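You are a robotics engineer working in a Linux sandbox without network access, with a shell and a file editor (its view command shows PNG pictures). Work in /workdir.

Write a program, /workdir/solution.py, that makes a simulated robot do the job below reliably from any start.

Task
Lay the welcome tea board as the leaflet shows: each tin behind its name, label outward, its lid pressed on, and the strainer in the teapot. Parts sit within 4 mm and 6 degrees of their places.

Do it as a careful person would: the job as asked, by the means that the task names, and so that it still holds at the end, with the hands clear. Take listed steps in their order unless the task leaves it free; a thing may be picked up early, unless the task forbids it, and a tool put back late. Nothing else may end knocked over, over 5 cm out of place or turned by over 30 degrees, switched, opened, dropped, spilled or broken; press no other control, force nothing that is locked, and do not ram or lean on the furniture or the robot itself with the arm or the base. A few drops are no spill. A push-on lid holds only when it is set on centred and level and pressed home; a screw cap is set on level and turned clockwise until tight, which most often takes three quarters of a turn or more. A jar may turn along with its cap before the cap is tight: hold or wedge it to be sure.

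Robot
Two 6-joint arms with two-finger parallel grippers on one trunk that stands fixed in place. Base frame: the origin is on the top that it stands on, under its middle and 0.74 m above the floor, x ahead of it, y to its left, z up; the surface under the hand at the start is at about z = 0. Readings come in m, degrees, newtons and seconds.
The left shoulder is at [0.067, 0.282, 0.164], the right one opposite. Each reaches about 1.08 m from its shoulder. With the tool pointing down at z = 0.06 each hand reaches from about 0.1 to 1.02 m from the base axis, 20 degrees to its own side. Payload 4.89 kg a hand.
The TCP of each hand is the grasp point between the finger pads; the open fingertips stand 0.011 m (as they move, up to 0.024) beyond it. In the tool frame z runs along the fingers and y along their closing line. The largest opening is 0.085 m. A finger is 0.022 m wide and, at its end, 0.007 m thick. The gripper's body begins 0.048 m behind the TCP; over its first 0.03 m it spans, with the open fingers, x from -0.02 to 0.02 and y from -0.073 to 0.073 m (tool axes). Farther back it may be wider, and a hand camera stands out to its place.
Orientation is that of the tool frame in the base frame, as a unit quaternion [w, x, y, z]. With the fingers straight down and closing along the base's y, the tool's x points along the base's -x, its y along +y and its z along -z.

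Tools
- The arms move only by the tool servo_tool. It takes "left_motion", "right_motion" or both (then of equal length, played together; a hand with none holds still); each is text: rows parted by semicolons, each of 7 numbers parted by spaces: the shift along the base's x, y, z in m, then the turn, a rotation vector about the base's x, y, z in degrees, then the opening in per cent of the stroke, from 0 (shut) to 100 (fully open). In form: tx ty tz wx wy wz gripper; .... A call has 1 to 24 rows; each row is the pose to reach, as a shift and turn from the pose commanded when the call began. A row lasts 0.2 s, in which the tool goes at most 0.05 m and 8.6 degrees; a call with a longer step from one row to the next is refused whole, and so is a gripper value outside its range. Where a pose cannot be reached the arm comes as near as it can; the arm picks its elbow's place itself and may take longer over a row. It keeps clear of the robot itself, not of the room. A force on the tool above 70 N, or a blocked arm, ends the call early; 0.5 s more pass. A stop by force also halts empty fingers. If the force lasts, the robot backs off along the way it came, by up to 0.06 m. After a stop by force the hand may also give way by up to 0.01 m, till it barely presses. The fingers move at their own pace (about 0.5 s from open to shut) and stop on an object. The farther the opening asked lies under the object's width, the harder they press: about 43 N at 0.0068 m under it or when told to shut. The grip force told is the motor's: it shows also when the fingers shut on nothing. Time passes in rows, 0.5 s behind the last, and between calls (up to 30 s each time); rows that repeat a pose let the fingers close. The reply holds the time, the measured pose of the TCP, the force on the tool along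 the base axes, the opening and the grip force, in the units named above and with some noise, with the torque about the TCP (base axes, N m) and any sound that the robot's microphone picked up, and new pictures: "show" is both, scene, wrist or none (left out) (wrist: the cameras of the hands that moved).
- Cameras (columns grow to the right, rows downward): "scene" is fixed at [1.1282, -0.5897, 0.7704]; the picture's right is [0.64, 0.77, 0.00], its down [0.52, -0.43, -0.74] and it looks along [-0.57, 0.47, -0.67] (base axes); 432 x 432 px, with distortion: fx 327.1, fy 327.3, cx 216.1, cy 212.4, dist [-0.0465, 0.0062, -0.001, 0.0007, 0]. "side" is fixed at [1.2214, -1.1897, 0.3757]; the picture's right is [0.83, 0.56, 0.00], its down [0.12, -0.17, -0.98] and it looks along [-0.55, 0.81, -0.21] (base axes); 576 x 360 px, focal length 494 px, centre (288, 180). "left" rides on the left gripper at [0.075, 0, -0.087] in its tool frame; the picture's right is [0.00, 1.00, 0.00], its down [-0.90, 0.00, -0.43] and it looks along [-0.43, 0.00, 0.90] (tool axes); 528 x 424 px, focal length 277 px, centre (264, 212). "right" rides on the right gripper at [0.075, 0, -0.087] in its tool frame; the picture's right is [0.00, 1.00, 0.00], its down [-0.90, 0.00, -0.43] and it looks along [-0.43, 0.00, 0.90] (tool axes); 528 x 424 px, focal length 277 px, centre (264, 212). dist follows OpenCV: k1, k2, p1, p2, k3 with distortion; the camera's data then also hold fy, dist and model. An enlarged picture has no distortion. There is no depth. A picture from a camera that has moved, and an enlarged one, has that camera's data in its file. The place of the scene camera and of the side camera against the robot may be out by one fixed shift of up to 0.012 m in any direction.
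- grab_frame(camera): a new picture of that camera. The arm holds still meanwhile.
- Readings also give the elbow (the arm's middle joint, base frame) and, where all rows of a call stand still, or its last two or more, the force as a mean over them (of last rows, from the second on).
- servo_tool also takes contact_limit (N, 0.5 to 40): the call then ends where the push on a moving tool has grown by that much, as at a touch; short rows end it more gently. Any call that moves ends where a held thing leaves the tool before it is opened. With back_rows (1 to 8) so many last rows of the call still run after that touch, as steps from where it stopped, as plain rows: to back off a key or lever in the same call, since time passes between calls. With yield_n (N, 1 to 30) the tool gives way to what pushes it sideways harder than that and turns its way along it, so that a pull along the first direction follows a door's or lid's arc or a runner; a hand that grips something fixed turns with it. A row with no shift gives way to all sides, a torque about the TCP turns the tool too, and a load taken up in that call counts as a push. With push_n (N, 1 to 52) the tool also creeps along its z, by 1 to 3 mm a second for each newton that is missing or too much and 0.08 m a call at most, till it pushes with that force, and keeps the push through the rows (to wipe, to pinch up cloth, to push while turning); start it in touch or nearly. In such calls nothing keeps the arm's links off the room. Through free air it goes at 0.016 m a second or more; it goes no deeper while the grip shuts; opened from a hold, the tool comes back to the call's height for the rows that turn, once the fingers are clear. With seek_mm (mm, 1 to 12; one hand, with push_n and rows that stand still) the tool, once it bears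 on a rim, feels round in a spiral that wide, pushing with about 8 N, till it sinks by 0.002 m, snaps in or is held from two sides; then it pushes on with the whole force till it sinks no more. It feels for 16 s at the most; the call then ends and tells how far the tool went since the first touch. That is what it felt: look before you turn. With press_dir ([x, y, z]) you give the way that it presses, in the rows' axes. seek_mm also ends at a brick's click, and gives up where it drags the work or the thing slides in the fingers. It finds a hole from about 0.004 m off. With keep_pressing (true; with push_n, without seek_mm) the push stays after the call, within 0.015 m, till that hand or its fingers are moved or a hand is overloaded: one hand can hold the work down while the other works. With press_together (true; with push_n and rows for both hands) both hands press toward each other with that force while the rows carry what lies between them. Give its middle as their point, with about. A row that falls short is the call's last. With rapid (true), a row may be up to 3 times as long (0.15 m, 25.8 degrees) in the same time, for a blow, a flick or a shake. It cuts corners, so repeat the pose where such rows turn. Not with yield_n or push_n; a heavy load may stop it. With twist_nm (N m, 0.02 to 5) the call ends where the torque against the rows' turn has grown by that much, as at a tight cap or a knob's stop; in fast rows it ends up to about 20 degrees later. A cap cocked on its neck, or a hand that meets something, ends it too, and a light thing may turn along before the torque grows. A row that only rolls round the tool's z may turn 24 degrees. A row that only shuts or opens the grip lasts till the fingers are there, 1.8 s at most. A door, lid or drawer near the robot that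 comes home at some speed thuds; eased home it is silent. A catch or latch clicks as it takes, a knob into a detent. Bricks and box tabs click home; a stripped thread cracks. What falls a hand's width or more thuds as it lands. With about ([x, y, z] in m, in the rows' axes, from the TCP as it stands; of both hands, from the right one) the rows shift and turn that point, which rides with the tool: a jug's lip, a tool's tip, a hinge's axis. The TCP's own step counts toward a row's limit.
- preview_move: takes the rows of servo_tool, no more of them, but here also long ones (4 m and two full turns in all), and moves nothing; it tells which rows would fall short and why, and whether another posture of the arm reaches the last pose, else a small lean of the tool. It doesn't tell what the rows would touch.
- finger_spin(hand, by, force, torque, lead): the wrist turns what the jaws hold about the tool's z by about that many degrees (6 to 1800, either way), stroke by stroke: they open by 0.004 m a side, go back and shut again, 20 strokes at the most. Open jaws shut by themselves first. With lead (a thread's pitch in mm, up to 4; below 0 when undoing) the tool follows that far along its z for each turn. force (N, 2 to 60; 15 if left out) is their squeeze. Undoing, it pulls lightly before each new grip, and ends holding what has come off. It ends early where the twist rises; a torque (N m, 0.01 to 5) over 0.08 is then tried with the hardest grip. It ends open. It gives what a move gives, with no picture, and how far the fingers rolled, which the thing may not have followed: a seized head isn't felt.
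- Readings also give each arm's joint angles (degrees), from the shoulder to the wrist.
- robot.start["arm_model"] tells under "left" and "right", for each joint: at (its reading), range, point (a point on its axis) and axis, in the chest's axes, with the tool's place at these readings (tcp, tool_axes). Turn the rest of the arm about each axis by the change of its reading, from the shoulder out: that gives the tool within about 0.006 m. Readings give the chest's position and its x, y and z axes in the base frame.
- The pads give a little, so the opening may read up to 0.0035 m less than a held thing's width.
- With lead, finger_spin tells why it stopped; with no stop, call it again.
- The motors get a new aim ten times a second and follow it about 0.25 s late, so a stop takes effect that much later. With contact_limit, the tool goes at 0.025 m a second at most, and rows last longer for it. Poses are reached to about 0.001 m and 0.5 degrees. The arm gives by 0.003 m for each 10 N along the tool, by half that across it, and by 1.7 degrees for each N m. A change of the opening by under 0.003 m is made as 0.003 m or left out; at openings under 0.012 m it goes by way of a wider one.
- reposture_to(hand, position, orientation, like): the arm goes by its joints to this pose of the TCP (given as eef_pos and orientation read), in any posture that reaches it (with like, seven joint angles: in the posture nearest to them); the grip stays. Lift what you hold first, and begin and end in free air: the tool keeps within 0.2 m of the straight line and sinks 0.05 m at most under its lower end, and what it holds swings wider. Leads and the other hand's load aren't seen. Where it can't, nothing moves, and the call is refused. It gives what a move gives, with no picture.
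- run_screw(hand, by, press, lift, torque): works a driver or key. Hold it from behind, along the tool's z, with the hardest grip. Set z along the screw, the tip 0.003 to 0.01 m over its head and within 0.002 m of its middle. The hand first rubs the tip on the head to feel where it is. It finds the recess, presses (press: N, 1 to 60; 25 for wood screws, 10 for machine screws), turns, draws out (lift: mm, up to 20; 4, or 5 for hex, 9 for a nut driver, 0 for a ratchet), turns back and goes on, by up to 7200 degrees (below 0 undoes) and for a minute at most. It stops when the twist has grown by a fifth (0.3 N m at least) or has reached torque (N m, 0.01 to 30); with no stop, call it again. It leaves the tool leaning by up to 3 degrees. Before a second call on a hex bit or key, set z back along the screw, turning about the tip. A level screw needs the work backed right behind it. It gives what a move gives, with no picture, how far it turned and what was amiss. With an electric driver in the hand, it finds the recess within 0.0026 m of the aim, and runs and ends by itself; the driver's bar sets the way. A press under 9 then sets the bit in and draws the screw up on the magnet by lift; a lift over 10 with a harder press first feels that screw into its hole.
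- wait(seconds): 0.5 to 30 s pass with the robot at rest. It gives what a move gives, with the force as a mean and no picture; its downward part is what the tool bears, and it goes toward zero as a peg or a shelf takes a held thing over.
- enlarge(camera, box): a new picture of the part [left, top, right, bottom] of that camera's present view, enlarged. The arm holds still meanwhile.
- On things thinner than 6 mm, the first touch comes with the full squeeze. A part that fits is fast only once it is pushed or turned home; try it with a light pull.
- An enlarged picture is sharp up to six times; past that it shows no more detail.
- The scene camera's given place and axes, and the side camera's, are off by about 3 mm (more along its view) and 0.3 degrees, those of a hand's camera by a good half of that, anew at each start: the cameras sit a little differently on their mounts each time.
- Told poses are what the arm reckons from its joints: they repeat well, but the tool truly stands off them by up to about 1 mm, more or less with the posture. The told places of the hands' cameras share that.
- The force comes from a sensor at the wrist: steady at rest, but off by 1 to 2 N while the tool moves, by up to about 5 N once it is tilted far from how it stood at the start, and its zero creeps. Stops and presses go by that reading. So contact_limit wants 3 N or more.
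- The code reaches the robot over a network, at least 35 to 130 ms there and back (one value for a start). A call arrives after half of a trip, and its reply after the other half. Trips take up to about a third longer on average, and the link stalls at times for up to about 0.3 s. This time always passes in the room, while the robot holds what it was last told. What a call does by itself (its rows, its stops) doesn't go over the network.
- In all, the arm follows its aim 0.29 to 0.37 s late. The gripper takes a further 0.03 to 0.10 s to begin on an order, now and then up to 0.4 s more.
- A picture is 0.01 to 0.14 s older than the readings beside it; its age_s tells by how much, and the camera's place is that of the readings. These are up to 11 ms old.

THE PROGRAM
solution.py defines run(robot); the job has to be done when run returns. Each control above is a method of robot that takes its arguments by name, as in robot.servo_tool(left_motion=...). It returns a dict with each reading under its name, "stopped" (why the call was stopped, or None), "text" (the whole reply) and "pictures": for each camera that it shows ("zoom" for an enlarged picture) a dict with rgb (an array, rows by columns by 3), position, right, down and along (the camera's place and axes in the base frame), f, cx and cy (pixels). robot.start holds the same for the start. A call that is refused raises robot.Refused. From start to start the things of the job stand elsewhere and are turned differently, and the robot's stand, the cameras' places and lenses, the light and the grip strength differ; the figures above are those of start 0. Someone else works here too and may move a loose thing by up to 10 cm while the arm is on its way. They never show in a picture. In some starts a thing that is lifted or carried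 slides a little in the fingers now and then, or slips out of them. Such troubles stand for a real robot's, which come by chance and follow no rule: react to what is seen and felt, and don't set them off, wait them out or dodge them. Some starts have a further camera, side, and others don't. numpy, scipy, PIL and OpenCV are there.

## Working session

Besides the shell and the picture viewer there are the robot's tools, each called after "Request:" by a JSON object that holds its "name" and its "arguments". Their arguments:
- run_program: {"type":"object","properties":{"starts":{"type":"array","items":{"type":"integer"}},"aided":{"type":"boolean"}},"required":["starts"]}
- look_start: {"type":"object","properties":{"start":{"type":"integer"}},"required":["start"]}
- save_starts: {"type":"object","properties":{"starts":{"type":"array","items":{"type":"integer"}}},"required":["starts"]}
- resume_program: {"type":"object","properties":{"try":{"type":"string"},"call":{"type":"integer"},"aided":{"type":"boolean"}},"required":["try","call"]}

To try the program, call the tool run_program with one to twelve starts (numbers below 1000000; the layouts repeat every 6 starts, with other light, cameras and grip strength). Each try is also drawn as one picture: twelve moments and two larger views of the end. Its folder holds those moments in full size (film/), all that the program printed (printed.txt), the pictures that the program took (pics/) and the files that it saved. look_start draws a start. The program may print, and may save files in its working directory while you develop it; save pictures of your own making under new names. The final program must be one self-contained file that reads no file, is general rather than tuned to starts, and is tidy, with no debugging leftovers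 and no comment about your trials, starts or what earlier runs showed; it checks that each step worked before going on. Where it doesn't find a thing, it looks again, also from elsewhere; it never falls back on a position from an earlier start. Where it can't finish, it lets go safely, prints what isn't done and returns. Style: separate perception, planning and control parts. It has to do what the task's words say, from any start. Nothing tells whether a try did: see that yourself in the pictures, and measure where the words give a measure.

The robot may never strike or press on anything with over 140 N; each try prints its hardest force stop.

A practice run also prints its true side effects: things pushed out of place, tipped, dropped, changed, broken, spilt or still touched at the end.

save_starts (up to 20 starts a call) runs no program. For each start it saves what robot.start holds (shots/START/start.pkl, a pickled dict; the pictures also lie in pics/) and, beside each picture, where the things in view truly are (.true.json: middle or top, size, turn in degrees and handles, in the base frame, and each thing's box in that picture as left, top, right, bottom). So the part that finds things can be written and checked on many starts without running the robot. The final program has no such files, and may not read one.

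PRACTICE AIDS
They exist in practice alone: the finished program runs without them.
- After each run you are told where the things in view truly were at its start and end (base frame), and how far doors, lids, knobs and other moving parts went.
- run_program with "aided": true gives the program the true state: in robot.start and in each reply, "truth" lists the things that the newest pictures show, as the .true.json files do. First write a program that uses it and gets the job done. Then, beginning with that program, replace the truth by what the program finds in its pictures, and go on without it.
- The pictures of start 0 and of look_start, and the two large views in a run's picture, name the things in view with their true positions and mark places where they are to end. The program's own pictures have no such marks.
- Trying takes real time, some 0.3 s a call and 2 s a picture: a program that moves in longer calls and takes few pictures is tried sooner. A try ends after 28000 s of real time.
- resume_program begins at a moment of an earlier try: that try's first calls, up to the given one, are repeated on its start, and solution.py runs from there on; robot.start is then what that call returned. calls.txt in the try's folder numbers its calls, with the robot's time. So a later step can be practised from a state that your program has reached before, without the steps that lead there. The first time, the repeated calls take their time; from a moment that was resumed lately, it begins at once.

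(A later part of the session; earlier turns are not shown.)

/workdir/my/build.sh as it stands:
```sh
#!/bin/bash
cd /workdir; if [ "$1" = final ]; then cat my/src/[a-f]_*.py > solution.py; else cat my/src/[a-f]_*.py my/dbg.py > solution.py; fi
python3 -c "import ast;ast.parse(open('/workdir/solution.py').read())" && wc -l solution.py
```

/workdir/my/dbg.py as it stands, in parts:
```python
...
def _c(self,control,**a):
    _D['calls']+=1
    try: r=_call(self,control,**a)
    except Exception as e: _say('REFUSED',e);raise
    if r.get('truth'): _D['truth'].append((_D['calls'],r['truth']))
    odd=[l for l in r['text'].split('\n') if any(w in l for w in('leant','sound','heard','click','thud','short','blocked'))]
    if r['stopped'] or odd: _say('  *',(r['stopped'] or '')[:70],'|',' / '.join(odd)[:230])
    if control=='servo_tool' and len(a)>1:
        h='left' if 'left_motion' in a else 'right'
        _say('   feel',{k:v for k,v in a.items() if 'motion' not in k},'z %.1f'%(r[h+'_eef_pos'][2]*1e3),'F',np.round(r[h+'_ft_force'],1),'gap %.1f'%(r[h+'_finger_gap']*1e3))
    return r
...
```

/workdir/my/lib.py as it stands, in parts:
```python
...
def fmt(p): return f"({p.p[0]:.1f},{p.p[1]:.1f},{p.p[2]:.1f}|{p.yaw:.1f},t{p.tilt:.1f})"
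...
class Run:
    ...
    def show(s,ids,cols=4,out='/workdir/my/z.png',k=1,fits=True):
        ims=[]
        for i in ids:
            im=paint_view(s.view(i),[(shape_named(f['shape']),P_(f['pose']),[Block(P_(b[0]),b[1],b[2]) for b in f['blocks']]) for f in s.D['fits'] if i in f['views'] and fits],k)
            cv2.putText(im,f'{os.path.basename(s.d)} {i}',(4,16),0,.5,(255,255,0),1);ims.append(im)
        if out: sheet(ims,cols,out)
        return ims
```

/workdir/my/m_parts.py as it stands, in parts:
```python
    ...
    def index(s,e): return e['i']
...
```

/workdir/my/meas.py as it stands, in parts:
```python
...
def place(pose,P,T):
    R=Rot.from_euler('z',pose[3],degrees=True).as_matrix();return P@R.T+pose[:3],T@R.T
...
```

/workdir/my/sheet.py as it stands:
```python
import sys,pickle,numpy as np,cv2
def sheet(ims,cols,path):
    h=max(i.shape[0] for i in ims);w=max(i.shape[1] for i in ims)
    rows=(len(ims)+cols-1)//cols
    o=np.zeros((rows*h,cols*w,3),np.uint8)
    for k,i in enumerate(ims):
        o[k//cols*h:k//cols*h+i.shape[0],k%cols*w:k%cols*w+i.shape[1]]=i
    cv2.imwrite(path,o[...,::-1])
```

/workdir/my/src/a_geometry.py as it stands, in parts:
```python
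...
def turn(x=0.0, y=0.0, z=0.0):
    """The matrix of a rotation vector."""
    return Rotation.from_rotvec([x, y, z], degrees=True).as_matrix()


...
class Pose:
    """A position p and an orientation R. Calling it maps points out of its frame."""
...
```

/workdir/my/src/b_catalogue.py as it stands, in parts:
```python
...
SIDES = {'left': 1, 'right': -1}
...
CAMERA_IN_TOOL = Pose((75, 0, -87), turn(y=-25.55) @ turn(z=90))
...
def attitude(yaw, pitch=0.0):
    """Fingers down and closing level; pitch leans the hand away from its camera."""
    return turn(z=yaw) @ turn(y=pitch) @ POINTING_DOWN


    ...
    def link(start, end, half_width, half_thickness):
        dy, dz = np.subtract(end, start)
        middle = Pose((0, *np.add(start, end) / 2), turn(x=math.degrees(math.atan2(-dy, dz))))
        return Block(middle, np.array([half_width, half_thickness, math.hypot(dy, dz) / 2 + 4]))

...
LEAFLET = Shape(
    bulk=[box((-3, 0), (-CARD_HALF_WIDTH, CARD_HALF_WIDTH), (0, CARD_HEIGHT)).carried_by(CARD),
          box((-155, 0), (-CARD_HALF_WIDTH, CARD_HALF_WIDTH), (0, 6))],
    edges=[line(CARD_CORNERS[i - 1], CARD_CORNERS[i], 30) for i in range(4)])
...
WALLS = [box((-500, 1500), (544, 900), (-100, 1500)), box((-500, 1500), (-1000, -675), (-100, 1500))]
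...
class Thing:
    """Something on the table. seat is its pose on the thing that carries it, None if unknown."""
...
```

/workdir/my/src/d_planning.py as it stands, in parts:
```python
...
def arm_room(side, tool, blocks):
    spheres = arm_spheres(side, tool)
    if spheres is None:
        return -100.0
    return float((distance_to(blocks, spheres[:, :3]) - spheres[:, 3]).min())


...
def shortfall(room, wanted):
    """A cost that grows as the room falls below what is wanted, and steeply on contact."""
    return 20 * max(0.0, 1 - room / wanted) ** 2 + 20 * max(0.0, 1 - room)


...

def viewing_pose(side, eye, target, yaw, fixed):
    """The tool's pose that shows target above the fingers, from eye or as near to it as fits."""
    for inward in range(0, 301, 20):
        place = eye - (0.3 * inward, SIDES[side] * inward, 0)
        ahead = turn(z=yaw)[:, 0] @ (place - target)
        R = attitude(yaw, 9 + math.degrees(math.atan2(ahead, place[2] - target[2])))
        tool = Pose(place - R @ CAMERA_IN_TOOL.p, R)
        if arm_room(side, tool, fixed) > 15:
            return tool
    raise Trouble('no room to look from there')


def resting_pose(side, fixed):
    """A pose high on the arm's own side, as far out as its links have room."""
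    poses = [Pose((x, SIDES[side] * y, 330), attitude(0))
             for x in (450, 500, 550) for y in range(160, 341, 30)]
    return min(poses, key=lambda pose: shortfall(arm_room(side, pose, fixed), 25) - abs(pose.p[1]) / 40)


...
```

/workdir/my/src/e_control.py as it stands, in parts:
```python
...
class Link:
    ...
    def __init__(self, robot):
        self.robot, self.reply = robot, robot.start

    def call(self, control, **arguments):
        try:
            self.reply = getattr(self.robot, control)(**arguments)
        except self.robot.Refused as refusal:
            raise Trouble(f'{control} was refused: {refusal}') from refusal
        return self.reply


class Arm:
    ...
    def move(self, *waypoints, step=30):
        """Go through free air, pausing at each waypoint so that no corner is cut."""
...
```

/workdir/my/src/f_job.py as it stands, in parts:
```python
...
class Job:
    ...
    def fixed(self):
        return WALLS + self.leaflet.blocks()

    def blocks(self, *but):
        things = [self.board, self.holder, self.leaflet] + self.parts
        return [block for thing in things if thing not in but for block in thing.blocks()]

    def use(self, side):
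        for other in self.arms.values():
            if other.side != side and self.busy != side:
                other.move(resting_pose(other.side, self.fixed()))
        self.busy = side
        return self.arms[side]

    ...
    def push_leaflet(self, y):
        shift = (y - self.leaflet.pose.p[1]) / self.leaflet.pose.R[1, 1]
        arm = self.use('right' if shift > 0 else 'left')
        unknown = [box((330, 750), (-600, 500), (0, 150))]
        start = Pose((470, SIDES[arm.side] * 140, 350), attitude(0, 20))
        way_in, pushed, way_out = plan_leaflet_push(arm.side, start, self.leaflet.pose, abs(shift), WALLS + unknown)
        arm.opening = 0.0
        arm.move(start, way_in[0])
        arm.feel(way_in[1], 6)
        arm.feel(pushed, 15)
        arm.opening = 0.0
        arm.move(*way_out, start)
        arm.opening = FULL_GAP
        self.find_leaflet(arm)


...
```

```bash
cd /workdir/my && python3 - <<'E'
s=open('src/f_job.py').read()
s=s.replace("""        arm = self.use('right' if shift > 0 else 'left')
""","""        arm = self.arms['right' if shift > 0 else 'left']
        other = self.arms['left' if shift > 0 else 'right']
        there = Thing(LEAFLET, self.leaflet.pose @ Pose((0, shift, 0))).blocks()
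        other.move(resting_pose(other.side, self.fixed() + there))
        self.busy = arm.side
""")
open('src/f_job.py','w').write(s)
E
./build.sh
```

```text
1233 solution.py
```

Request:
{"name": "run_program", "arguments": {"starts": [12,13,14,15,16,17]}}

```text
start 12: the program crashed; ended at 2 s after 2 calls; force stops 0; side effects: none; picture: runs/010_start12/film.png
truly, at the start (base frame, m): bamboo tea board middle [0.494, -0.08, 0.027], turned 85.0 degrees; small water bottle middle [0.373, -0.503, 0.076], turned 84.0 degrees; small water bottle middle [0.39, -0.348, 0.076], turned 84.0 degrees; sencha tea tin middle [0.376, 0.391, 0.041], turned 89.0 degrees; breakfast tea tin middle [0.374, 0.235, 0.041], turned 89.0 degrees; jasmine tea tin middle [0.375, 0.313, 0.041], turned 89.0 degrees; teapot middle [0.517, -0.442, 0.047], turned 84.0 degrees; tea strainer middle [0.413, -0.429, 0.032], turned 84.0 degrees; teapot lid middle [0.599, -0.523, 0.022], turned 84.0 degrees; tea cup middle [0.456, 0.233, 0.032], turned 89.0 degrees; tea cup middle [0.457, 0.314, 0.032], turned 89.0 degrees; sugar jar middle [0.459, 0.393, 0.029], turned 89.0 degrees; sugar jar lid middle [0.537, 0.348, 0.022], turned 89.0 degrees; sugar spoon middle [0.604, -0.446, 0.064], turned 84.0 degrees; sugar spoon middle [0.611, -0.382, 0.064], turned 84.0 degrees; tin lid middle [0.605, 0.235, 0.013], turned 179.0 degrees
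truly, at the end (base frame, m): bamboo tea board middle [0.494, -0.08, 0.027], turned 85.0 degrees; small water bottle middle [0.373, -0.503, 0.076], turned 84.0 degrees; small water bottle middle [0.39, -0.348, 0.076], turned 84.0 degrees; sencha tea tin middle [0.376, 0.391, 0.041], turned 89.0 degrees; breakfast tea tin middle [0.374, 0.235, 0.041], turned 89.0 degrees; jasmine tea tin middle [0.375, 0.313, 0.041], turned 89.0 degrees; teapot middle [0.517, -0.442, 0.047], turned 84.0 degrees; tea strainer middle [0.413, -0.429, 0.032], turned 84.0 degrees; teapot lid middle [0.599, -0.523, 0.022], turned 84.0 degrees; tea cup middle [0.456, 0.233, 0.032], turned 89.0 degrees; tea cup middle [0.457, 0.314, 0.032], turned 89.0 degrees; sugar jar middle [0.459, 0.393, 0.029], turned 89.0 degrees; sugar jar lid middle [0.537, 0.348, 0.022], turned 89.0 degrees; sugar spoon middle [0.604, -0.446, 0.064], turned 84.0 degrees; sugar spoon middle [0.611, -0.382, 0.064], turned 84.0 degrees; tin lid middle [0.605, 0.235, 0.013], turned 179.0 degrees
Traceback (most recent call last):
  File "solution.py", line 1231, in run
    try: _run(robot)
         ~~~~^^^^^^^
  File "solution.py", line 1160, in run
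    job.find_leaflet(arm)
    ~~~~~~~~~~~~~~~~^^^^^
  File "solution.py", line 1129, in find_leaflet
    view = arm.look()
  File "solution.py", line 1092, in look
    return View(picture, self.pose, self.gap, self.mount)
                         ^^^^^^^^^
  File "solution.py", line 1012, in pose
    rotation = Rotation.from_quat(np.roll(self._reading('orientation'), -1))
                                          ~~~~~~~~~~~~~^^^^^^^^^^^^^^^
  File "solution.py", line 1008, in _reading
    return np.array(self.link.reply[f'{self.side}_{name}'], float)
                    ~~~~~~~~~~~~~~~^^^^^^^^^^^^^^^^^^^^^^^
KeyError: 'right_orientation'

start 13: the program crashed; ended at 2 s after 2 calls; force stops 0; side effects: none; picture: runs/010_start13/film.png
truly, at the start (base frame, m): bamboo tea board middle [0.424, -0.077, 0.027], turned 91.0 degrees; small water bottle middle [0.369, -0.512, 0.076], turned 82.0 degrees; small water bottle middle [0.391, -0.358, 0.076], turned 82.0 degrees; sencha tea tin middle [0.395, 0.389, 0.041], turned 83.0 degrees; breakfast tea tin middle [0.376, 0.234, 0.041], turned 83.0 degrees; jasmine tea tin middle [0.385, 0.312, 0.041], turned 83.0 degrees; teapot middle [0.515, -0.457, 0.047], turned 82.0 degrees; tea strainer middle [0.412, -0.44, 0.032], turned 82.0 degrees; teapot lid middle [0.594, -0.54, 0.022], turned 82.0 degrees; tea cup middle [0.457, 0.223, 0.032], turned 83.0 degrees; tea cup middle [0.467, 0.304, 0.032], turned 83.0 degrees; sugar jar middle [0.476, 0.382, 0.029], turned 83.0 degrees; sugar jar lid middle [0.55, 0.33, 0.022], turned 83.0 degrees; sugar spoon middle [0.602, -0.464, 0.064], turned 82.0 degrees; sugar spoon middle [0.611, -0.4, 0.064], turned 82.0 degrees; tin lid middle [0.606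, 0.211, 0.013], turned 173.0 degrees
truly, at the end (base frame, m): bamboo tea board middle [0.424, -0.077, 0.027], turned 91.0 degrees; small water bottle middle [0.369, -0.512, 0.076], turned 82.0 degrees; small water bottle middle [0.391, -0.358, 0.076], turned 82.0 degrees; sencha tea tin middle [0.395, 0.389, 0.041], turned 83.0 degrees; breakfast tea tin middle [0.376, 0.234, 0.041], turned 83.0 degrees; jasmine tea tin middle [0.385, 0.312, 0.041], turned 83.0 degrees; teapot middle [0.515, -0.457, 0.047], turned 82.0 degrees; tea strainer middle [0.412, -0.44, 0.032], turned 82.0 degrees; teapot lid middle [0.594, -0.54, 0.022], turned 82.0 degrees; tea cup middle [0.457, 0.223, 0.032], turned 83.0 degrees; tea cup middle [0.467, 0.304, 0.032], turned 83.0 degrees; sugar jar middle [0.476, 0.382, 0.029], turned 83.0 degrees; sugar jar lid middle [0.55, 0.33, 0.022], turned 83.0 degrees; sugar spoon middle [0.602, -0.464, 0.064], turned 82.0 degrees; sugar spoon middle [0.611, -0.4, 0.064], turned 82.0 degrees; tin lid middle [0.606, 0.211, 0.013], turned 173.0 degrees
Traceback (most recent call last):
  File "solution.py", line 1231, in run
    try: _run(robot)
         ~~~~^^^^^^^
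  File "solution.py", line 1160, in run
    job.find_leaflet(arm)
    ~~~~~~~~~~~~~~~~^^^^^
  File "solution.py", line 1129, in find_leaflet
    view = arm.look()
  File "solution.py", line 1092, in look
    return View(picture, self.pose, self.gap, self.mount)
                         ^^^^^^^^^
  File "solution.py", line 1012, in pose
    rotation = Rotation.from_quat(np.roll(self._reading('orientation'), -1))
                                          ~~~~~~~~~~~~~^^^^^^^^^^^^^^^
  File "solution.py", line 1008, in _reading
    return np.array(self.link.reply[f'{self.side}_{name}'], float)
                    ~~~~~~~~~~~~~~~^^^^^^^^^^^^^^^^^^^^^^^
KeyError: 'right_orientation'

start 14: the program crashed; ended at 3 s after 2 calls; force stops 0; side effects: none; picture: runs/010_start14/film.png
truly, at the start (base frame, m): bamboo tea board middle [0.466, -0.071, 0.027], turned 94.0 degrees; small water bottle middle [0.404, -0.53, 0.076], turned 93.0 degrees; small water bottle middle [0.396, -0.374, 0.076], turned 93.0 degrees; sencha tea tin middle [0.409, 0.379, 0.041], turned 85.0 degrees; breakfast tea tin middle [0.396, 0.223, 0.041], turned 85.0 degrees; jasmine tea tin middle [0.402, 0.301, 0.041], turned 85.0 degrees; teapot middle [0.537, -0.447, 0.047], turned 93.0 degrees; tea strainer middle [0.432, -0.45, 0.032], turned 93.0 degrees; teapot lid middle [0.631, -0.514, 0.022], turned 93.0 degrees; tea cup middle [0.478, 0.216, 0.032], turned 85.0 degrees; tea cup middle [0.484, 0.296, 0.032], turned 85.0 degrees; sugar jar middle [0.491, 0.375, 0.029], turned 85.0 degrees; sugar jar lid middle [0.566, 0.326, 0.022], turned 85.0 degrees; sugar spoon middle [0.623, -0.437, 0.064], turned 93.0 degrees; sugar spoon middle [0.62, -0.373, 0.064],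 turned 93.0 degrees; tin lid middle [0.626, 0.208, 0.013], turned 175.0 degrees
truly, at the end (base frame, m): bamboo tea board middle [0.466, -0.071, 0.027], turned 94.0 degrees; small water bottle middle [0.404, -0.53, 0.076], turned 93.0 degrees; small water bottle middle [0.396, -0.374, 0.076], turned 93.0 degrees; sencha tea tin middle [0.409, 0.379, 0.041], turned 85.0 degrees; breakfast tea tin middle [0.396, 0.223, 0.041], turned 85.0 degrees; jasmine tea tin middle [0.402, 0.301, 0.041], turned 85.0 degrees; teapot middle [0.537, -0.447, 0.047], turned 93.0 degrees; tea strainer middle [0.432, -0.45, 0.032], turned 93.0 degrees; teapot lid middle [0.631, -0.514, 0.022], turned 93.0 degrees; tea cup middle [0.478, 0.216, 0.032], turned 85.0 degrees; tea cup middle [0.484, 0.296, 0.032], turned 85.0 degrees; sugar jar middle [0.491, 0.375, 0.029], turned 85.0 degrees; sugar jar lid middle [0.566, 0.326, 0.022], turned 85.0 degrees; sugar spoon middle [0.623, -0.437, 0.064], turned 93.0 degrees; sugar spoon middle [0.62, -0.373, 0.064], turned 93.0 degrees; tin lid middle [0.626, 0.208, 0.013], turned 175.0 degrees
Traceback (most recent call last):
  File "solution.py", line 1231, in run
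    try: _run(robot)
         ~~~~^^^^^^^
  File "solution.py", line 1160, in run
    job.find_leaflet(arm)
    ~~~~~~~~~~~~~~~~^^^^^
  File "solution.py", line 1129, in find_leaflet
    view = arm.look()
  File "solution.py", line 1092, in look
    return View(picture, self.pose, self.gap, self.mount)
                         ^^^^^^^^^
  File "solution.py", line 1012, in pose
    rotation = Rotation.from_quat(np.roll(self._reading('orientation'), -1))
                                          ~~~~~~~~~~~~~^^^^^^^^^^^^^^^
  File "solution.py", line 1008, in _reading
    return np.array(self.link.reply[f'{self.side}_{name}'], float)
                    ~~~~~~~~~~~~~~~^^^^^^^^^^^^^^^^^^^^^^^
KeyError: 'right_orientation'

start 15: the program crashed; ended at 3 s after 2 calls; force stops 0; side effects: none; picture: runs/010_start15/film.png
truly, at the start (base frame, m): bamboo tea board middle [0.491, -0.087, 0.027], turned 93.0 degrees; small water bottle middle [0.382, -0.53, 0.076], turned 92.0 degrees; small water bottle middle [0.376, -0.374, 0.076], turned 92.0 degrees; sencha tea tin middle [0.411, 0.353, 0.041], turned 92.0 degrees; breakfast tea tin middle [0.416, 0.197, 0.041], turned 92.0 degrees; jasmine tea tin middle [0.414, 0.275, 0.041], turned 92.0 degrees; teapot middle [0.516, -0.449, 0.047], turned 92.0 degrees; tea strainer middle [0.411, -0.451, 0.032], turned 92.0 degrees; teapot lid middle [0.608, -0.517, 0.022], turned 92.0 degrees; tea cup middle [0.498, 0.198, 0.032], turned 92.0 degrees; tea cup middle [0.496, 0.279, 0.032], turned 92.0 degrees; sugar jar middle [0.493, 0.358, 0.029], turned 92.0 degrees; sugar jar lid middle [0.573, 0.318, 0.022], turned 92.0 degrees; sugar spoon middle [0.602, -0.441, 0.064], turned 92.0 degrees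; sugar spoon middle [0.599, -0.377, 0.064], turned 92.0 degrees; tin lid middle [0.647, 0.208, 0.013], turned -178.0 degrees
truly, at the end (base frame, m): bamboo tea board middle [0.491, -0.087, 0.027], turned 93.0 degrees; small water bottle middle [0.382, -0.53, 0.076], turned 92.0 degrees; small water bottle middle [0.376, -0.374, 0.076], turned 92.0 degrees; sencha tea tin middle [0.411, 0.353, 0.041], turned 92.0 degrees; breakfast tea tin middle [0.416, 0.197, 0.041], turned 92.0 degrees; jasmine tea tin middle [0.414, 0.275, 0.041], turned 92.0 degrees; teapot middle [0.516, -0.449, 0.047], turned 92.0 degrees; tea strainer middle [0.411, -0.451, 0.032], turned 92.0 degrees; teapot lid middle [0.608, -0.517, 0.022], turned 92.0 degrees; tea cup middle [0.498, 0.198, 0.032], turned 92.0 degrees; tea cup middle [0.496, 0.279, 0.032], turned 92.0 degrees; sugar jar middle [0.493, 0.358, 0.029], turned 92.0 degrees; sugar jar lid middle [0.573, 0.318, 0.022], turned 92.0 degrees; sugar spoon middle [0.602, -0.441, 0.064], turned 92.0 degrees; sugar spoon middle [0.599, -0.377, 0.064], turned 92.0 degrees; tin lid middle [0.647, 0.208, 0.013], turned -178.0 degrees
Traceback (most recent call last):
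  File "solution.py", line 1231, in run
    try: _run(robot)
         ~~~~^^^^^^^
  File "solution.py", line 1160, in run
    job.find_leaflet(arm)
    ~~~~~~~~~~~~~~~~^^^^^
  File "solution.py", line 1129, in find_leaflet
    view = arm.look()
  File "solution.py", line 1092, in look
    return View(picture, self.pose, self.gap, self.mount)
                         ^^^^^^^^^
  File "solution.py", line 1012, in pose
    rotation = Rotation.from_quat(np.roll(self._reading('orientation'), -1))
                                          ~~~~~~~~~~~~~^^^^^^^^^^^^^^^
  File "solution.py", line 1008, in _reading
    return np.array(self.link.reply[f'{self.side}_{name}'], float)
                    ~~~~~~~~~~~~~~~^^^^^^^^^^^^^^^^^^^^^^^
KeyError: 'right_orientation'

start 16: the program crashed; ended at 2 s after 2 calls; force stops 0; side effects: none; picture: runs/010_start16/film.png
truly, at the start (base frame, m): bamboo tea board middle [0.495, -0.074, 0.027], turned 84.0 degrees; small water bottle middle [0.406, -0.498, 0.076], turned 90.0 degrees; small water bottle middle [0.406, -0.342, 0.076], turned 90.0 degrees; sencha tea tin middle [0.374, 0.365, 0.041], turned 100.0 degrees; breakfast tea tin middle [0.4, 0.211, 0.041], turned 100.0 degrees; jasmine tea tin middle [0.387, 0.288, 0.041], turned 100.0 degrees; teapot middle [0.543, -0.423, 0.047], turned 90.0 degrees; tea strainer middle [0.438, -0.42, 0.032], turned 90.0 degrees; teapot lid middle [0.633, -0.495, 0.022], turned 90.0 degrees; tea cup middle [0.481, 0.224, 0.032], turned 100.0 degrees; tea cup middle [0.468, 0.304, 0.032], turned 100.0 degrees; sugar jar middle [0.454, 0.381, 0.029], turned 100.0 degrees; sugar jar lid middle [0.539, 0.352, 0.022], turned 100.0 degrees; sugar spoon middle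 [0.63, -0.418, 0.064], turned 90.0 degrees; sugar spoon middle [0.63, -0.354, 0.064], turned 90.0 degrees; tin lid middle [0.627, 0.254, 0.013], turned -170.0 degrees
truly, at the end (base frame, m): bamboo tea board middle [0.495, -0.074, 0.027], turned 84.0 degrees; small water bottle middle [0.406, -0.498, 0.076], turned 90.0 degrees; small water bottle middle [0.406, -0.342, 0.076], turned 90.0 degrees; sencha tea tin middle [0.374, 0.365, 0.041], turned 100.0 degrees; breakfast tea tin middle [0.4, 0.211, 0.041], turned 100.0 degrees; jasmine tea tin middle [0.387, 0.288, 0.041], turned 100.0 degrees; teapot middle [0.543, -0.423, 0.047], turned 90.0 degrees; tea strainer middle [0.438, -0.42, 0.032], turned 90.0 degrees; teapot lid middle [0.633, -0.495, 0.022], turned 90.0 degrees; tea cup middle [0.481, 0.224, 0.032], turned 100.0 degrees; tea cup middle [0.468, 0.304, 0.032], turned 100.0 degrees; sugar jar middle [0.454, 0.381, 0.029], turned 100.0 degrees; sugar jar lid middle [0.539, 0.352, 0.022], turned 100.0 degrees; sugar spoon middle [0.63, -0.418, 0.064], turned 90.0 degrees; sugar spoon middle [0.63, -0.354, 0.064], turned 90.0 degrees; tin lid middle [0.627, 0.254, 0.013], turned -170.0 degrees
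Traceback (most recent call last):
  File "solution.py", line 1231, in run
    try: _run(robot)
         ~~~~^^^^^^^
  File "solution.py", line 1160, in run
    job.find_leaflet(arm)
    ~~~~~~~~~~~~~~~~^^^^^
  File "solution.py", line 1129, in find_leaflet
    view = arm.look()
  File "solution.py", line 1092, in look
    return View(picture, self.pose, self.gap, self.mount)
                         ^^^^^^^^^
  File "solution.py", line 1012, in pose
    rotation = Rotation.from_quat(np.roll(self._reading('orientation'), -1))
                                          ~~~~~~~~~~~~~^^^^^^^^^^^^^^^
  File "solution.py", line 1008, in _reading
    return np.array(self.link.reply[f'{self.side}_{name}'], float)
                    ~~~~~~~~~~~~~~~^^^^^^^^^^^^^^^^^^^^^^^
KeyError: 'right_orientation'

start 17: the program crashed; ended at 3 s after 2 calls; force stops 0; side effects: none; picture: runs/010_start17/film.png
truly, at the start (base frame, m): bamboo tea board middle [0.486, -0.08, 0.027], turned 92.0 degrees; small water bottle middle [0.407, -0.506, 0.076], turned 86.0 degrees; small water bottle middle [0.417, -0.351, 0.076], turned 86.0 degrees; sencha tea tin middle [0.406, 0.367, 0.041], turned 90.0 degrees; breakfast tea tin middle [0.406, 0.211, 0.041], turned 90.0 degrees; jasmine tea tin middle [0.406, 0.289, 0.041], turned 90.0 degrees; teapot middle [0.549, -0.44, 0.047], turned 86.0 degrees; tea strainer middle [0.444, -0.431, 0.032], turned 86.0 degrees; teapot lid middle [0.634, -0.517, 0.022], turned 86.0 degrees; tea cup middle [0.488, 0.21, 0.032], turned 90.0 degrees; tea cup middle [0.488, 0.291, 0.032], turned 90.0 degrees; sugar jar middle [0.488, 0.37, 0.029], turned 90.0 degrees; sugar jar lid middle [0.567, 0.327, 0.022], turned 90.0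 degrees; sugar spoon middle [0.635, -0.44, 0.064], turned 86.0 degrees; sugar spoon middle [0.64, -0.376, 0.064], turned 86.0 degrees; tin lid middle [0.637, 0.215, 0.013], turned -180.0 degrees
truly, at the end (base frame, m): bamboo tea board middle [0.486, -0.08, 0.027], turned 92.0 degrees; small water bottle middle [0.407, -0.506, 0.076], turned 86.0 degrees; small water bottle middle [0.417, -0.351, 0.076], turned 86.0 degrees; sencha tea tin middle [0.406, 0.367, 0.041], turned 90.0 degrees; breakfast tea tin middle [0.406, 0.211, 0.041], turned 90.0 degrees; jasmine tea tin middle [0.406, 0.289, 0.041], turned 90.0 degrees; teapot middle [0.549, -0.44, 0.047], turned 86.0 degrees; tea strainer middle [0.444, -0.431, 0.032], turned 86.0 degrees; teapot lid middle [0.634, -0.517, 0.022], turned 86.0 degrees; tea cup middle [0.488, 0.21, 0.032], turned 90.0 degrees; tea cup middle [0.488, 0.291, 0.032], turned 90.0 degrees; sugar jar middle [0.488, 0.37, 0.029], turned 90.0 degrees; sugar jar lid middle [0.567, 0.327, 0.022], turned 90.0 degrees; sugar spoon middle [0.635, -0.44, 0.064], turned 86.0 degrees; sugar spoon middle [0.64, -0.376, 0.064], turned 86.0 degrees; tin lid middle [0.637, 0.215, 0.013], turned -180.0 degrees
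Traceback (most recent call last):
  File "solution.py", line 1231, in run
    try: _run(robot)
         ~~~~^^^^^^^
  File "solution.py", line 1160, in run
    job.find_leaflet(arm)
    ~~~~~~~~~~~~~~~~^^^^^
  File "solution.py", line 1129, in find_leaflet
    view = arm.look()
  File "solution.py", line 1092, in look
    return View(picture, self.pose, self.gap, self.mount)
                         ^^^^^^^^^
  File "solution.py", line 1012, in pose
    rotation = Rotation.from_quat(np.roll(self._reading('orientation'), -1))
                                          ~~~~~~~~~~~~~^^^^^^^^^^^^^^^
  File "solution.py", line 1008, in _reading
    return np.array(self.link.reply[f'{self.side}_{name}'], float)
                    ~~~~~~~~~~~~~~~^^^^^^^^^^^^^^^^^^^^^^^
KeyError: 'right_orientation'
```

```bash
cd /workdir/my && python3 - <<'E'
s=open('src/e_control.py').read()
s=s.replace("self.robot, self.reply = robot, robot.start","self.robot, self.readings = robot, dict(robot.start)")
s=s.replace("self.reply = getattr","reply = getattr").replace("        return self.reply\n","        self.readings.update(reply)\n        return reply\n").replace("self.link.reply[","self.link.readings[")
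open('src/e_control.py','w').write(s)
s=open('dbg.py').read()
s=s.replace("r['text']","r.get('text','')").replace("r['stopped'] or odd","r.get('stopped') or odd").replace("(r['stopped'] or","(r.get('stopped') or")
open('dbg.py','w').write(s)
E
./build.sh; rm -rf /workdir/runs/010_*
```

```text
1234 solution.py
```

Request:
{"name": "run_program", "arguments": {"starts": [13]}}

```text
start 13: the program crashed; ended at 74 s after 33 calls; force stops 0; side effects: none; picture: runs/011_start13/film.png
truly, at the start (base frame, m): bamboo tea board middle [0.424, -0.077, 0.027], turned 91.0 degrees; small water bottle middle [0.369, -0.512, 0.076], turned 82.0 degrees; small water bottle middle [0.391, -0.358, 0.076], turned 82.0 degrees; sencha tea tin middle [0.395, 0.389, 0.041], turned 83.0 degrees; breakfast tea tin middle [0.376, 0.234, 0.041], turned 83.0 degrees; jasmine tea tin middle [0.385, 0.312, 0.041], turned 83.0 degrees; teapot middle [0.515, -0.457, 0.047], turned 82.0 degrees; tea strainer middle [0.412, -0.44, 0.032], turned 82.0 degrees; teapot lid middle [0.594, -0.54, 0.022], turned 82.0 degrees; tea cup middle [0.457, 0.223, 0.032], turned 83.0 degrees; tea cup middle [0.467, 0.304, 0.032], turned 83.0 degrees; sugar jar middle [0.476, 0.382, 0.029], turned 83.0 degrees; sugar jar lid middle [0.55, 0.33, 0.022], turned 83.0 degrees; sugar spoon middle [0.602, -0.464, 0.064], turned 82.0 degrees; sugar spoon middle [0.611, -0.4, 0.064], turned 82.0 degrees; tin lid middle [0.606, 0.211, 0.013], turned 173.0 degrees
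truly, at the end (base frame, m): bamboo tea board middle [0.424, -0.077, 0.027], turned 91.0 degrees; small water bottle middle [0.369, -0.512, 0.076], turned 82.0 degrees; small water bottle middle [0.391, -0.358, 0.076], turned 82.0 degrees; sencha tea tin middle [0.395, 0.389, 0.041], turned 83.0 degrees; breakfast tea tin middle [0.376, 0.234, 0.041], turned 83.0 degrees; jasmine tea tin middle [0.385, 0.312, 0.041], turned 83.0 degrees; teapot middle [0.515, -0.457, 0.047], turned 82.0 degrees; tea strainer middle [0.412, -0.44, 0.032], turned 82.0 degrees; teapot lid middle [0.594, -0.54, 0.022], turned 82.0 degrees; tea cup middle [0.457, 0.223, 0.032], turned 83.0 degrees; tea cup middle [0.467, 0.304, 0.032], turned 83.0 degrees; sugar jar middle [0.476, 0.382, 0.029], turned 83.0 degrees; sugar jar lid middle [0.55, 0.33, 0.022], turned 83.0 degrees; sugar spoon middle [0.602, -0.464, 0.064], turned 82.0 degrees; sugar spoon middle [0.611, -0.4, 0.064], turned 82.0 degrees; tin lid middle [0.606, 0.211, 0.013], turned 173.0 degrees
Traceback (most recent call last):
  File "solution.py", line 1232, in run
    try: _run(robot)
         ~~~~^^^^^^^
  File "solution.py", line 1174, in run
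    arm.move(viewing_pose(side, c + offset, c, 0, job.fixed()))
             ~~~~~~~~~~~~^^^^^^^^^^^^^^^^^^^^^^^^^^^^^^^^^^^^^
  File "solution.py", line 932, in viewing_pose
    raise Trouble('no room to look from there')
<run_path>.Trouble: no room to look from there
```

```bash
cd /workdir/my; grep -v "^ \|Trace" ../runs/011_start13/dbg.txt | cut -c1-200; python3 -c "
from lib import *
r=Run('011');r.show(r.ids,4)
c=np.array([500.,295,6])
for e in ((640,215,406),(640,255,406),(600,215,406),(620,235,360)):
  R=attitude(0,9+math.degrees(math.atan2(e[0]-500,e[2])));t=Pose(np.array(e)-R@CAMERA_IN_TOOL.p,R);print(e,fmt(t),arm_room('left',t,WALLS),arm_room('left',t,Thing(LEAFLET,Pose((271,-3,0))).blocks()))
"
```

```text
2   fit LEAFLET (279.4,-120.6,0.0|0.4,t0.0) d -0.6 -2.1 0.0 0.0 -0.0 0.4 s0.70 p1.00
2   fit LEAFLET (278.6,-6.1,0.0|0.4,t0.0) d -1.4 1.3 0.0 0.0 -0.0 0.4 s0.43 p1.00
2   fit LEAFLET (279.5,-149.8,0.0|0.3,t0.0) d -0.5 2.1 0.0 0.0 -0.0 0.3 s0.43 p1.00
2   fit LEAFLET (198.6,-34.9,-0.0|1.2,t0.0) d 1.7 -1.5 -0.0 -0.0 -0.0 -0.7 s0.35 p1.00
2 push_leaflet 
5    feel {'contact_limit': 6} z 129.8 F [0.4 1.  0.2] gap 0.0
6    feel {'contact_limit': 15} z 130.3 F [-0.2 -0.5  0.5] gap 0.0
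9   fit LEAFLET (275.3,2.6,-0.0|2.0,t0.0) d 2.2 -1.1 -0.0 0.0 0.0 -0.8 s0.73 p1.00
9   fit LEAFLET (271.5,114.2,-0.0|2.0,t0.0) d 1.8 -0.7 -0.0 0.0 0.0 -0.8 s0.54 p1.00
9   fit LEAFLET (279.2,-111.6,-0.0|2.0,t0.0) d -0.8 -0.5 -0.0 -0.0 0.0 0.1 s0.41 p1.00
9   fit LEAFLET (197.8,-23.0,-0.0|2.2,t0.0) d 0.8 -0.8 -0.0 -0.0 -0.0 -0.5 s0.39 p1.00
33 RAISE no room to look from there
<run_path>.Trouble: no room to look from there

33 END cpu 2Traceback (most recent call last):
  File "<string>", line 3, in <module>
    r=Run('011');r.show(r.ids,4)
                 ~~~~~~^^^^^^^^^
  File "/workdir/my/lib.py", line 30, in show
    im=paint_view(s.view(i),[(shape_named(f['shape']),P_(f['pose']),[Block(P_(b[0]),b[1],b[2]) for b in f['blocks']]) for f in s.D['fits'] if i in f['views'] and fits],k)
                  ~~~~~~^^^
  File "/workdir/my/lib.py", line 25, in view
    v=s.V[i];w=View(s.pic(i),P_(v['tool']),v['gap'],mount or P_(v['mount']));w.id=i;return w
                    ~~~~~^^^
  File "/workdir/my/lib.py", line 23, in pic
    f=[f for f in glob.glob(f'{s.d}/pics/{i:03d}_*.png')][0];p=json.load(open(f[:-3]+'json'));p['rgb']=cv2.imread(f)[...,::-1].copy();return p
      ~~~~~~~~~~~~~~~~~~~~~~~~~~~~~~~~~~~~~~~~~~~~~~~~~~~^^^
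IndexError: list index out of range
```

View /workdir/my/z.png

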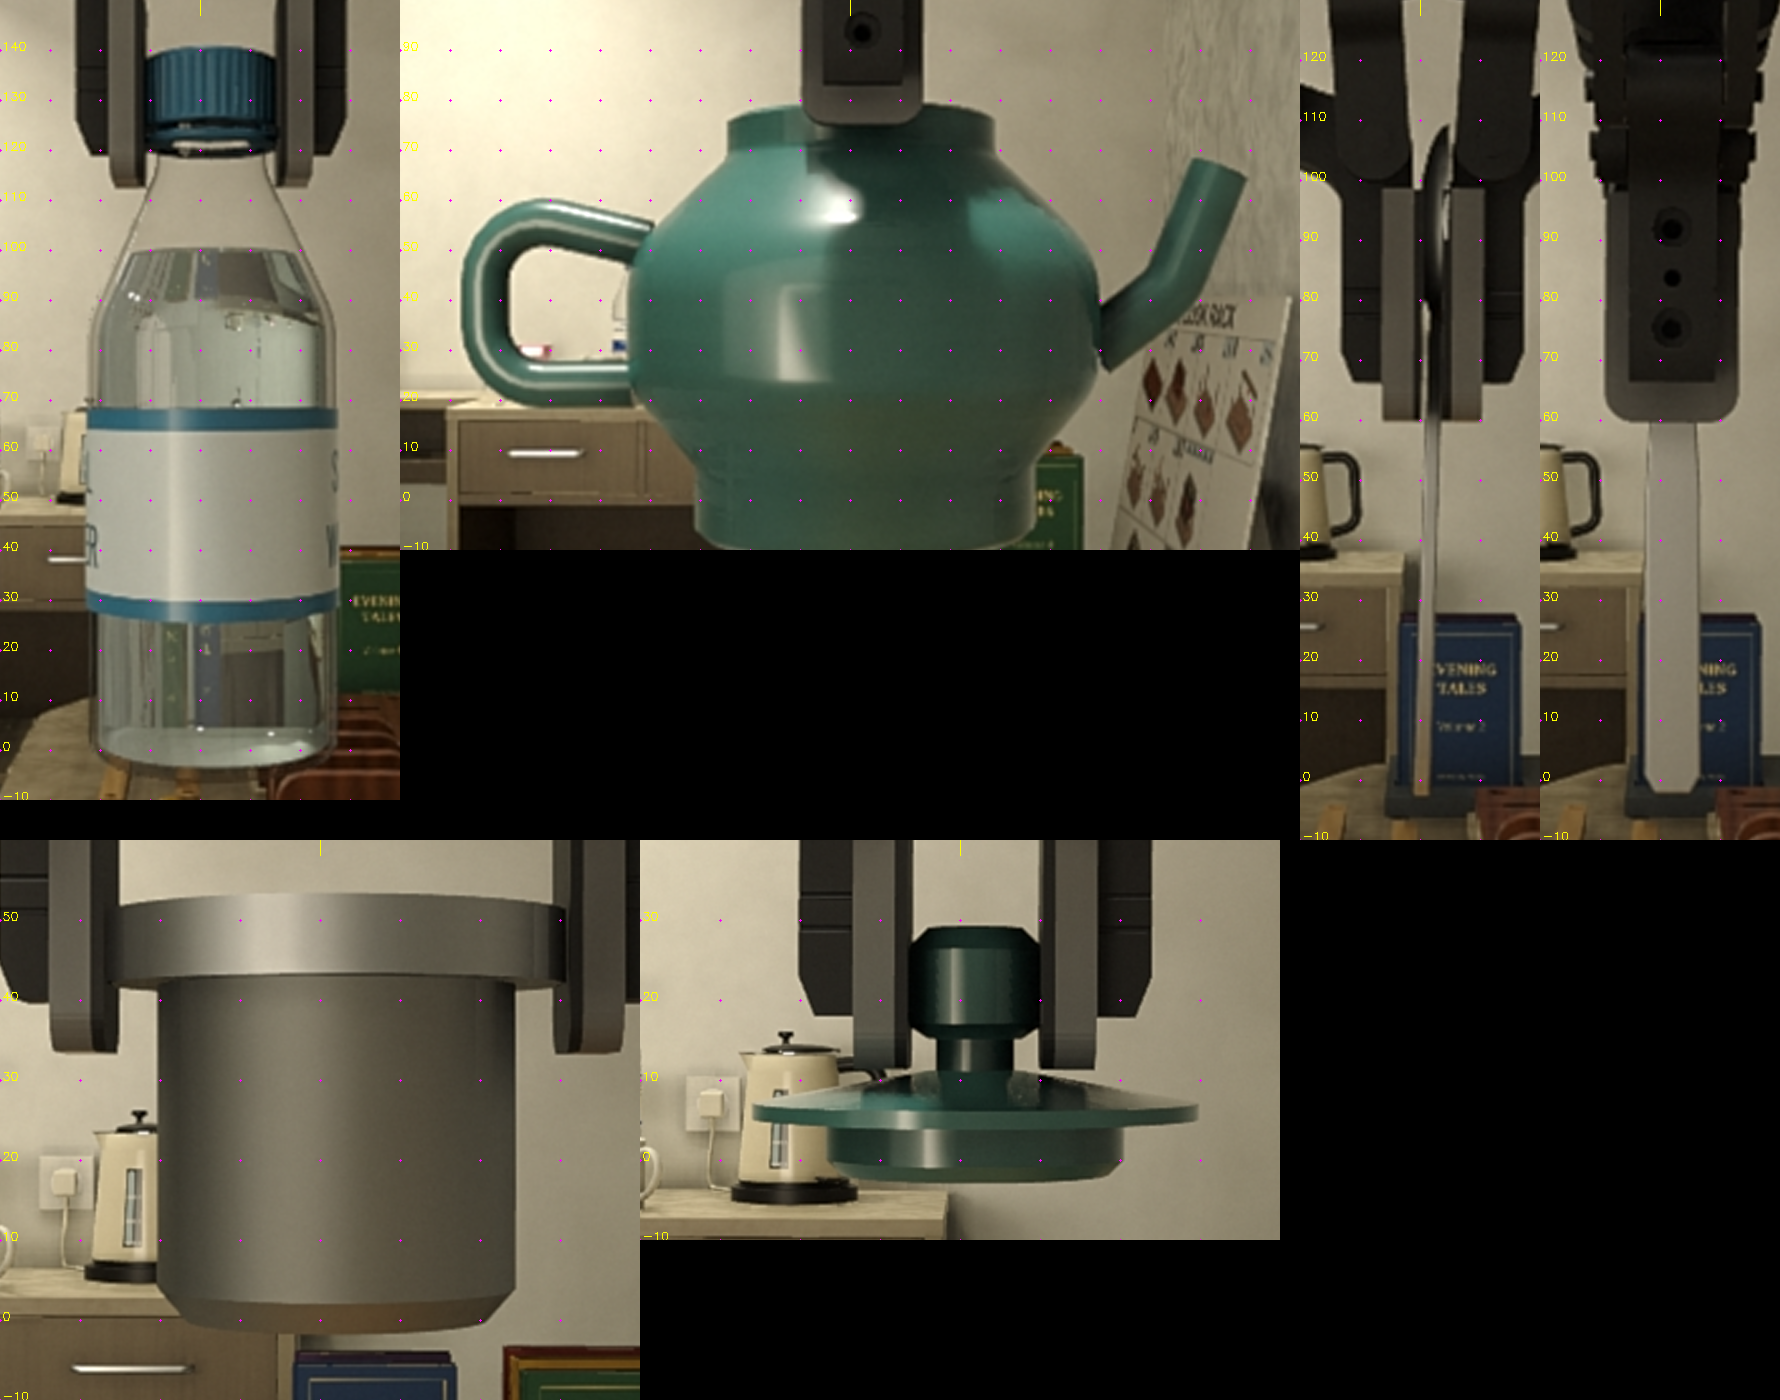

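```bash
cd /workdir/my && ls ../runs/011_start13/pics | grep png | tr '\n' ' '; python3 -c "
from lib import *
r=Run('011');print(r.ids)
c=np.array([500.,295,6])
for e in ((640,215,406),(640,255,406),(600,215,406),(620,235,360)):
  R=attitude(0,9+math.degrees(math.atan2(e[0]-500,e[2])));t=Pose(np.array(e)-R@CAMERA_IN_TOOL.p,R);print(e,fmt(t),arm_room('left',t,WALLS),arm_room('left',t,Thing(LEAFLET,Pose((271,-3,0))).blocks()))
"
```

```text
000_left.png 000_right.png 000_scene.png 000_side.png 002_right.png 013_right.png 015_zoom.png 018_right.png 022_right.png 024_zoom.png 027_zoom.png 029_right.png 035_zoom.png 037_left.png 041_left.png 044_zoom.png [2, 9, 11, 13, 16, 18, 20, 22, 26, 28, 31, 33]
(640, 215, 406) (665.3,215.0,294.0|-0.0,t152.0) 101.81936568726758 13.766533875368822
(640, 255, 406) (665.3,255.0,294.0|-0.0,t152.0) 98.34744725184919 17.84963864241338
(600, 215, 406) (635.4,215.0,296.7|-0.0,t157.2) 101.79230348542598 17.134462466897716
(620, 235, 360) (646.5,235.0,248.2|-0.0,t152.6) 101.90035033414807 16.291308746034005
```

```bash
cd /workdir/my && python3 - <<'E'
s=open('src/d_planning.py').read()
old=s[s.index("def viewing_pose"):s.index("def resting_pose")]
new='''def viewing_pose(side, eye, target, yaw, fixed):
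    """The tool's pose that shows target above the fingers, from eye or as near to it as fits."""
    def from_place(place):
        ahead = turn(z=yaw)[:, 0] @ (place - target)
        R = attitude(yaw, 9 + math.degrees(math.atan2(ahead, place[2] - target[2])))
        return Pose(place - R @ CAMERA_IN_TOOL.p, R)

    roomy = np.array([420, SIDES[side] * 200, eye[2]])
    shares = np.linspace(0, 1, 11)
    poses = [from_place(eye + share * (roomy - eye)) for share in shares]
    costs = [shortfall(arm_room(side, pose, fixed), 18) for pose in poses] + 12 * shares
    return poses[np.argmin(costs)]


'''
open('src/d_planning.py','w').write(s.replace(old,new))
s=open('lib.py').read()
s=s.replace("f=[f for f in glob.glob(f'{s.d}/pics/{i:03d}_*.png')][0]","f=sorted([f for f in glob.glob(f'{s.d}/pics/*.png') if '/000_' not in f],key=lambda f:int(os.path.basename(f).split('_')[0]))[s.ids.index(i)]")
open('lib.py','w').write(s)
E
./build.sh; python3 -c "
from lib import *
r=Run('011');r.show(r.ids,4,fits=False)"
```

```text
1236 solution.py
```

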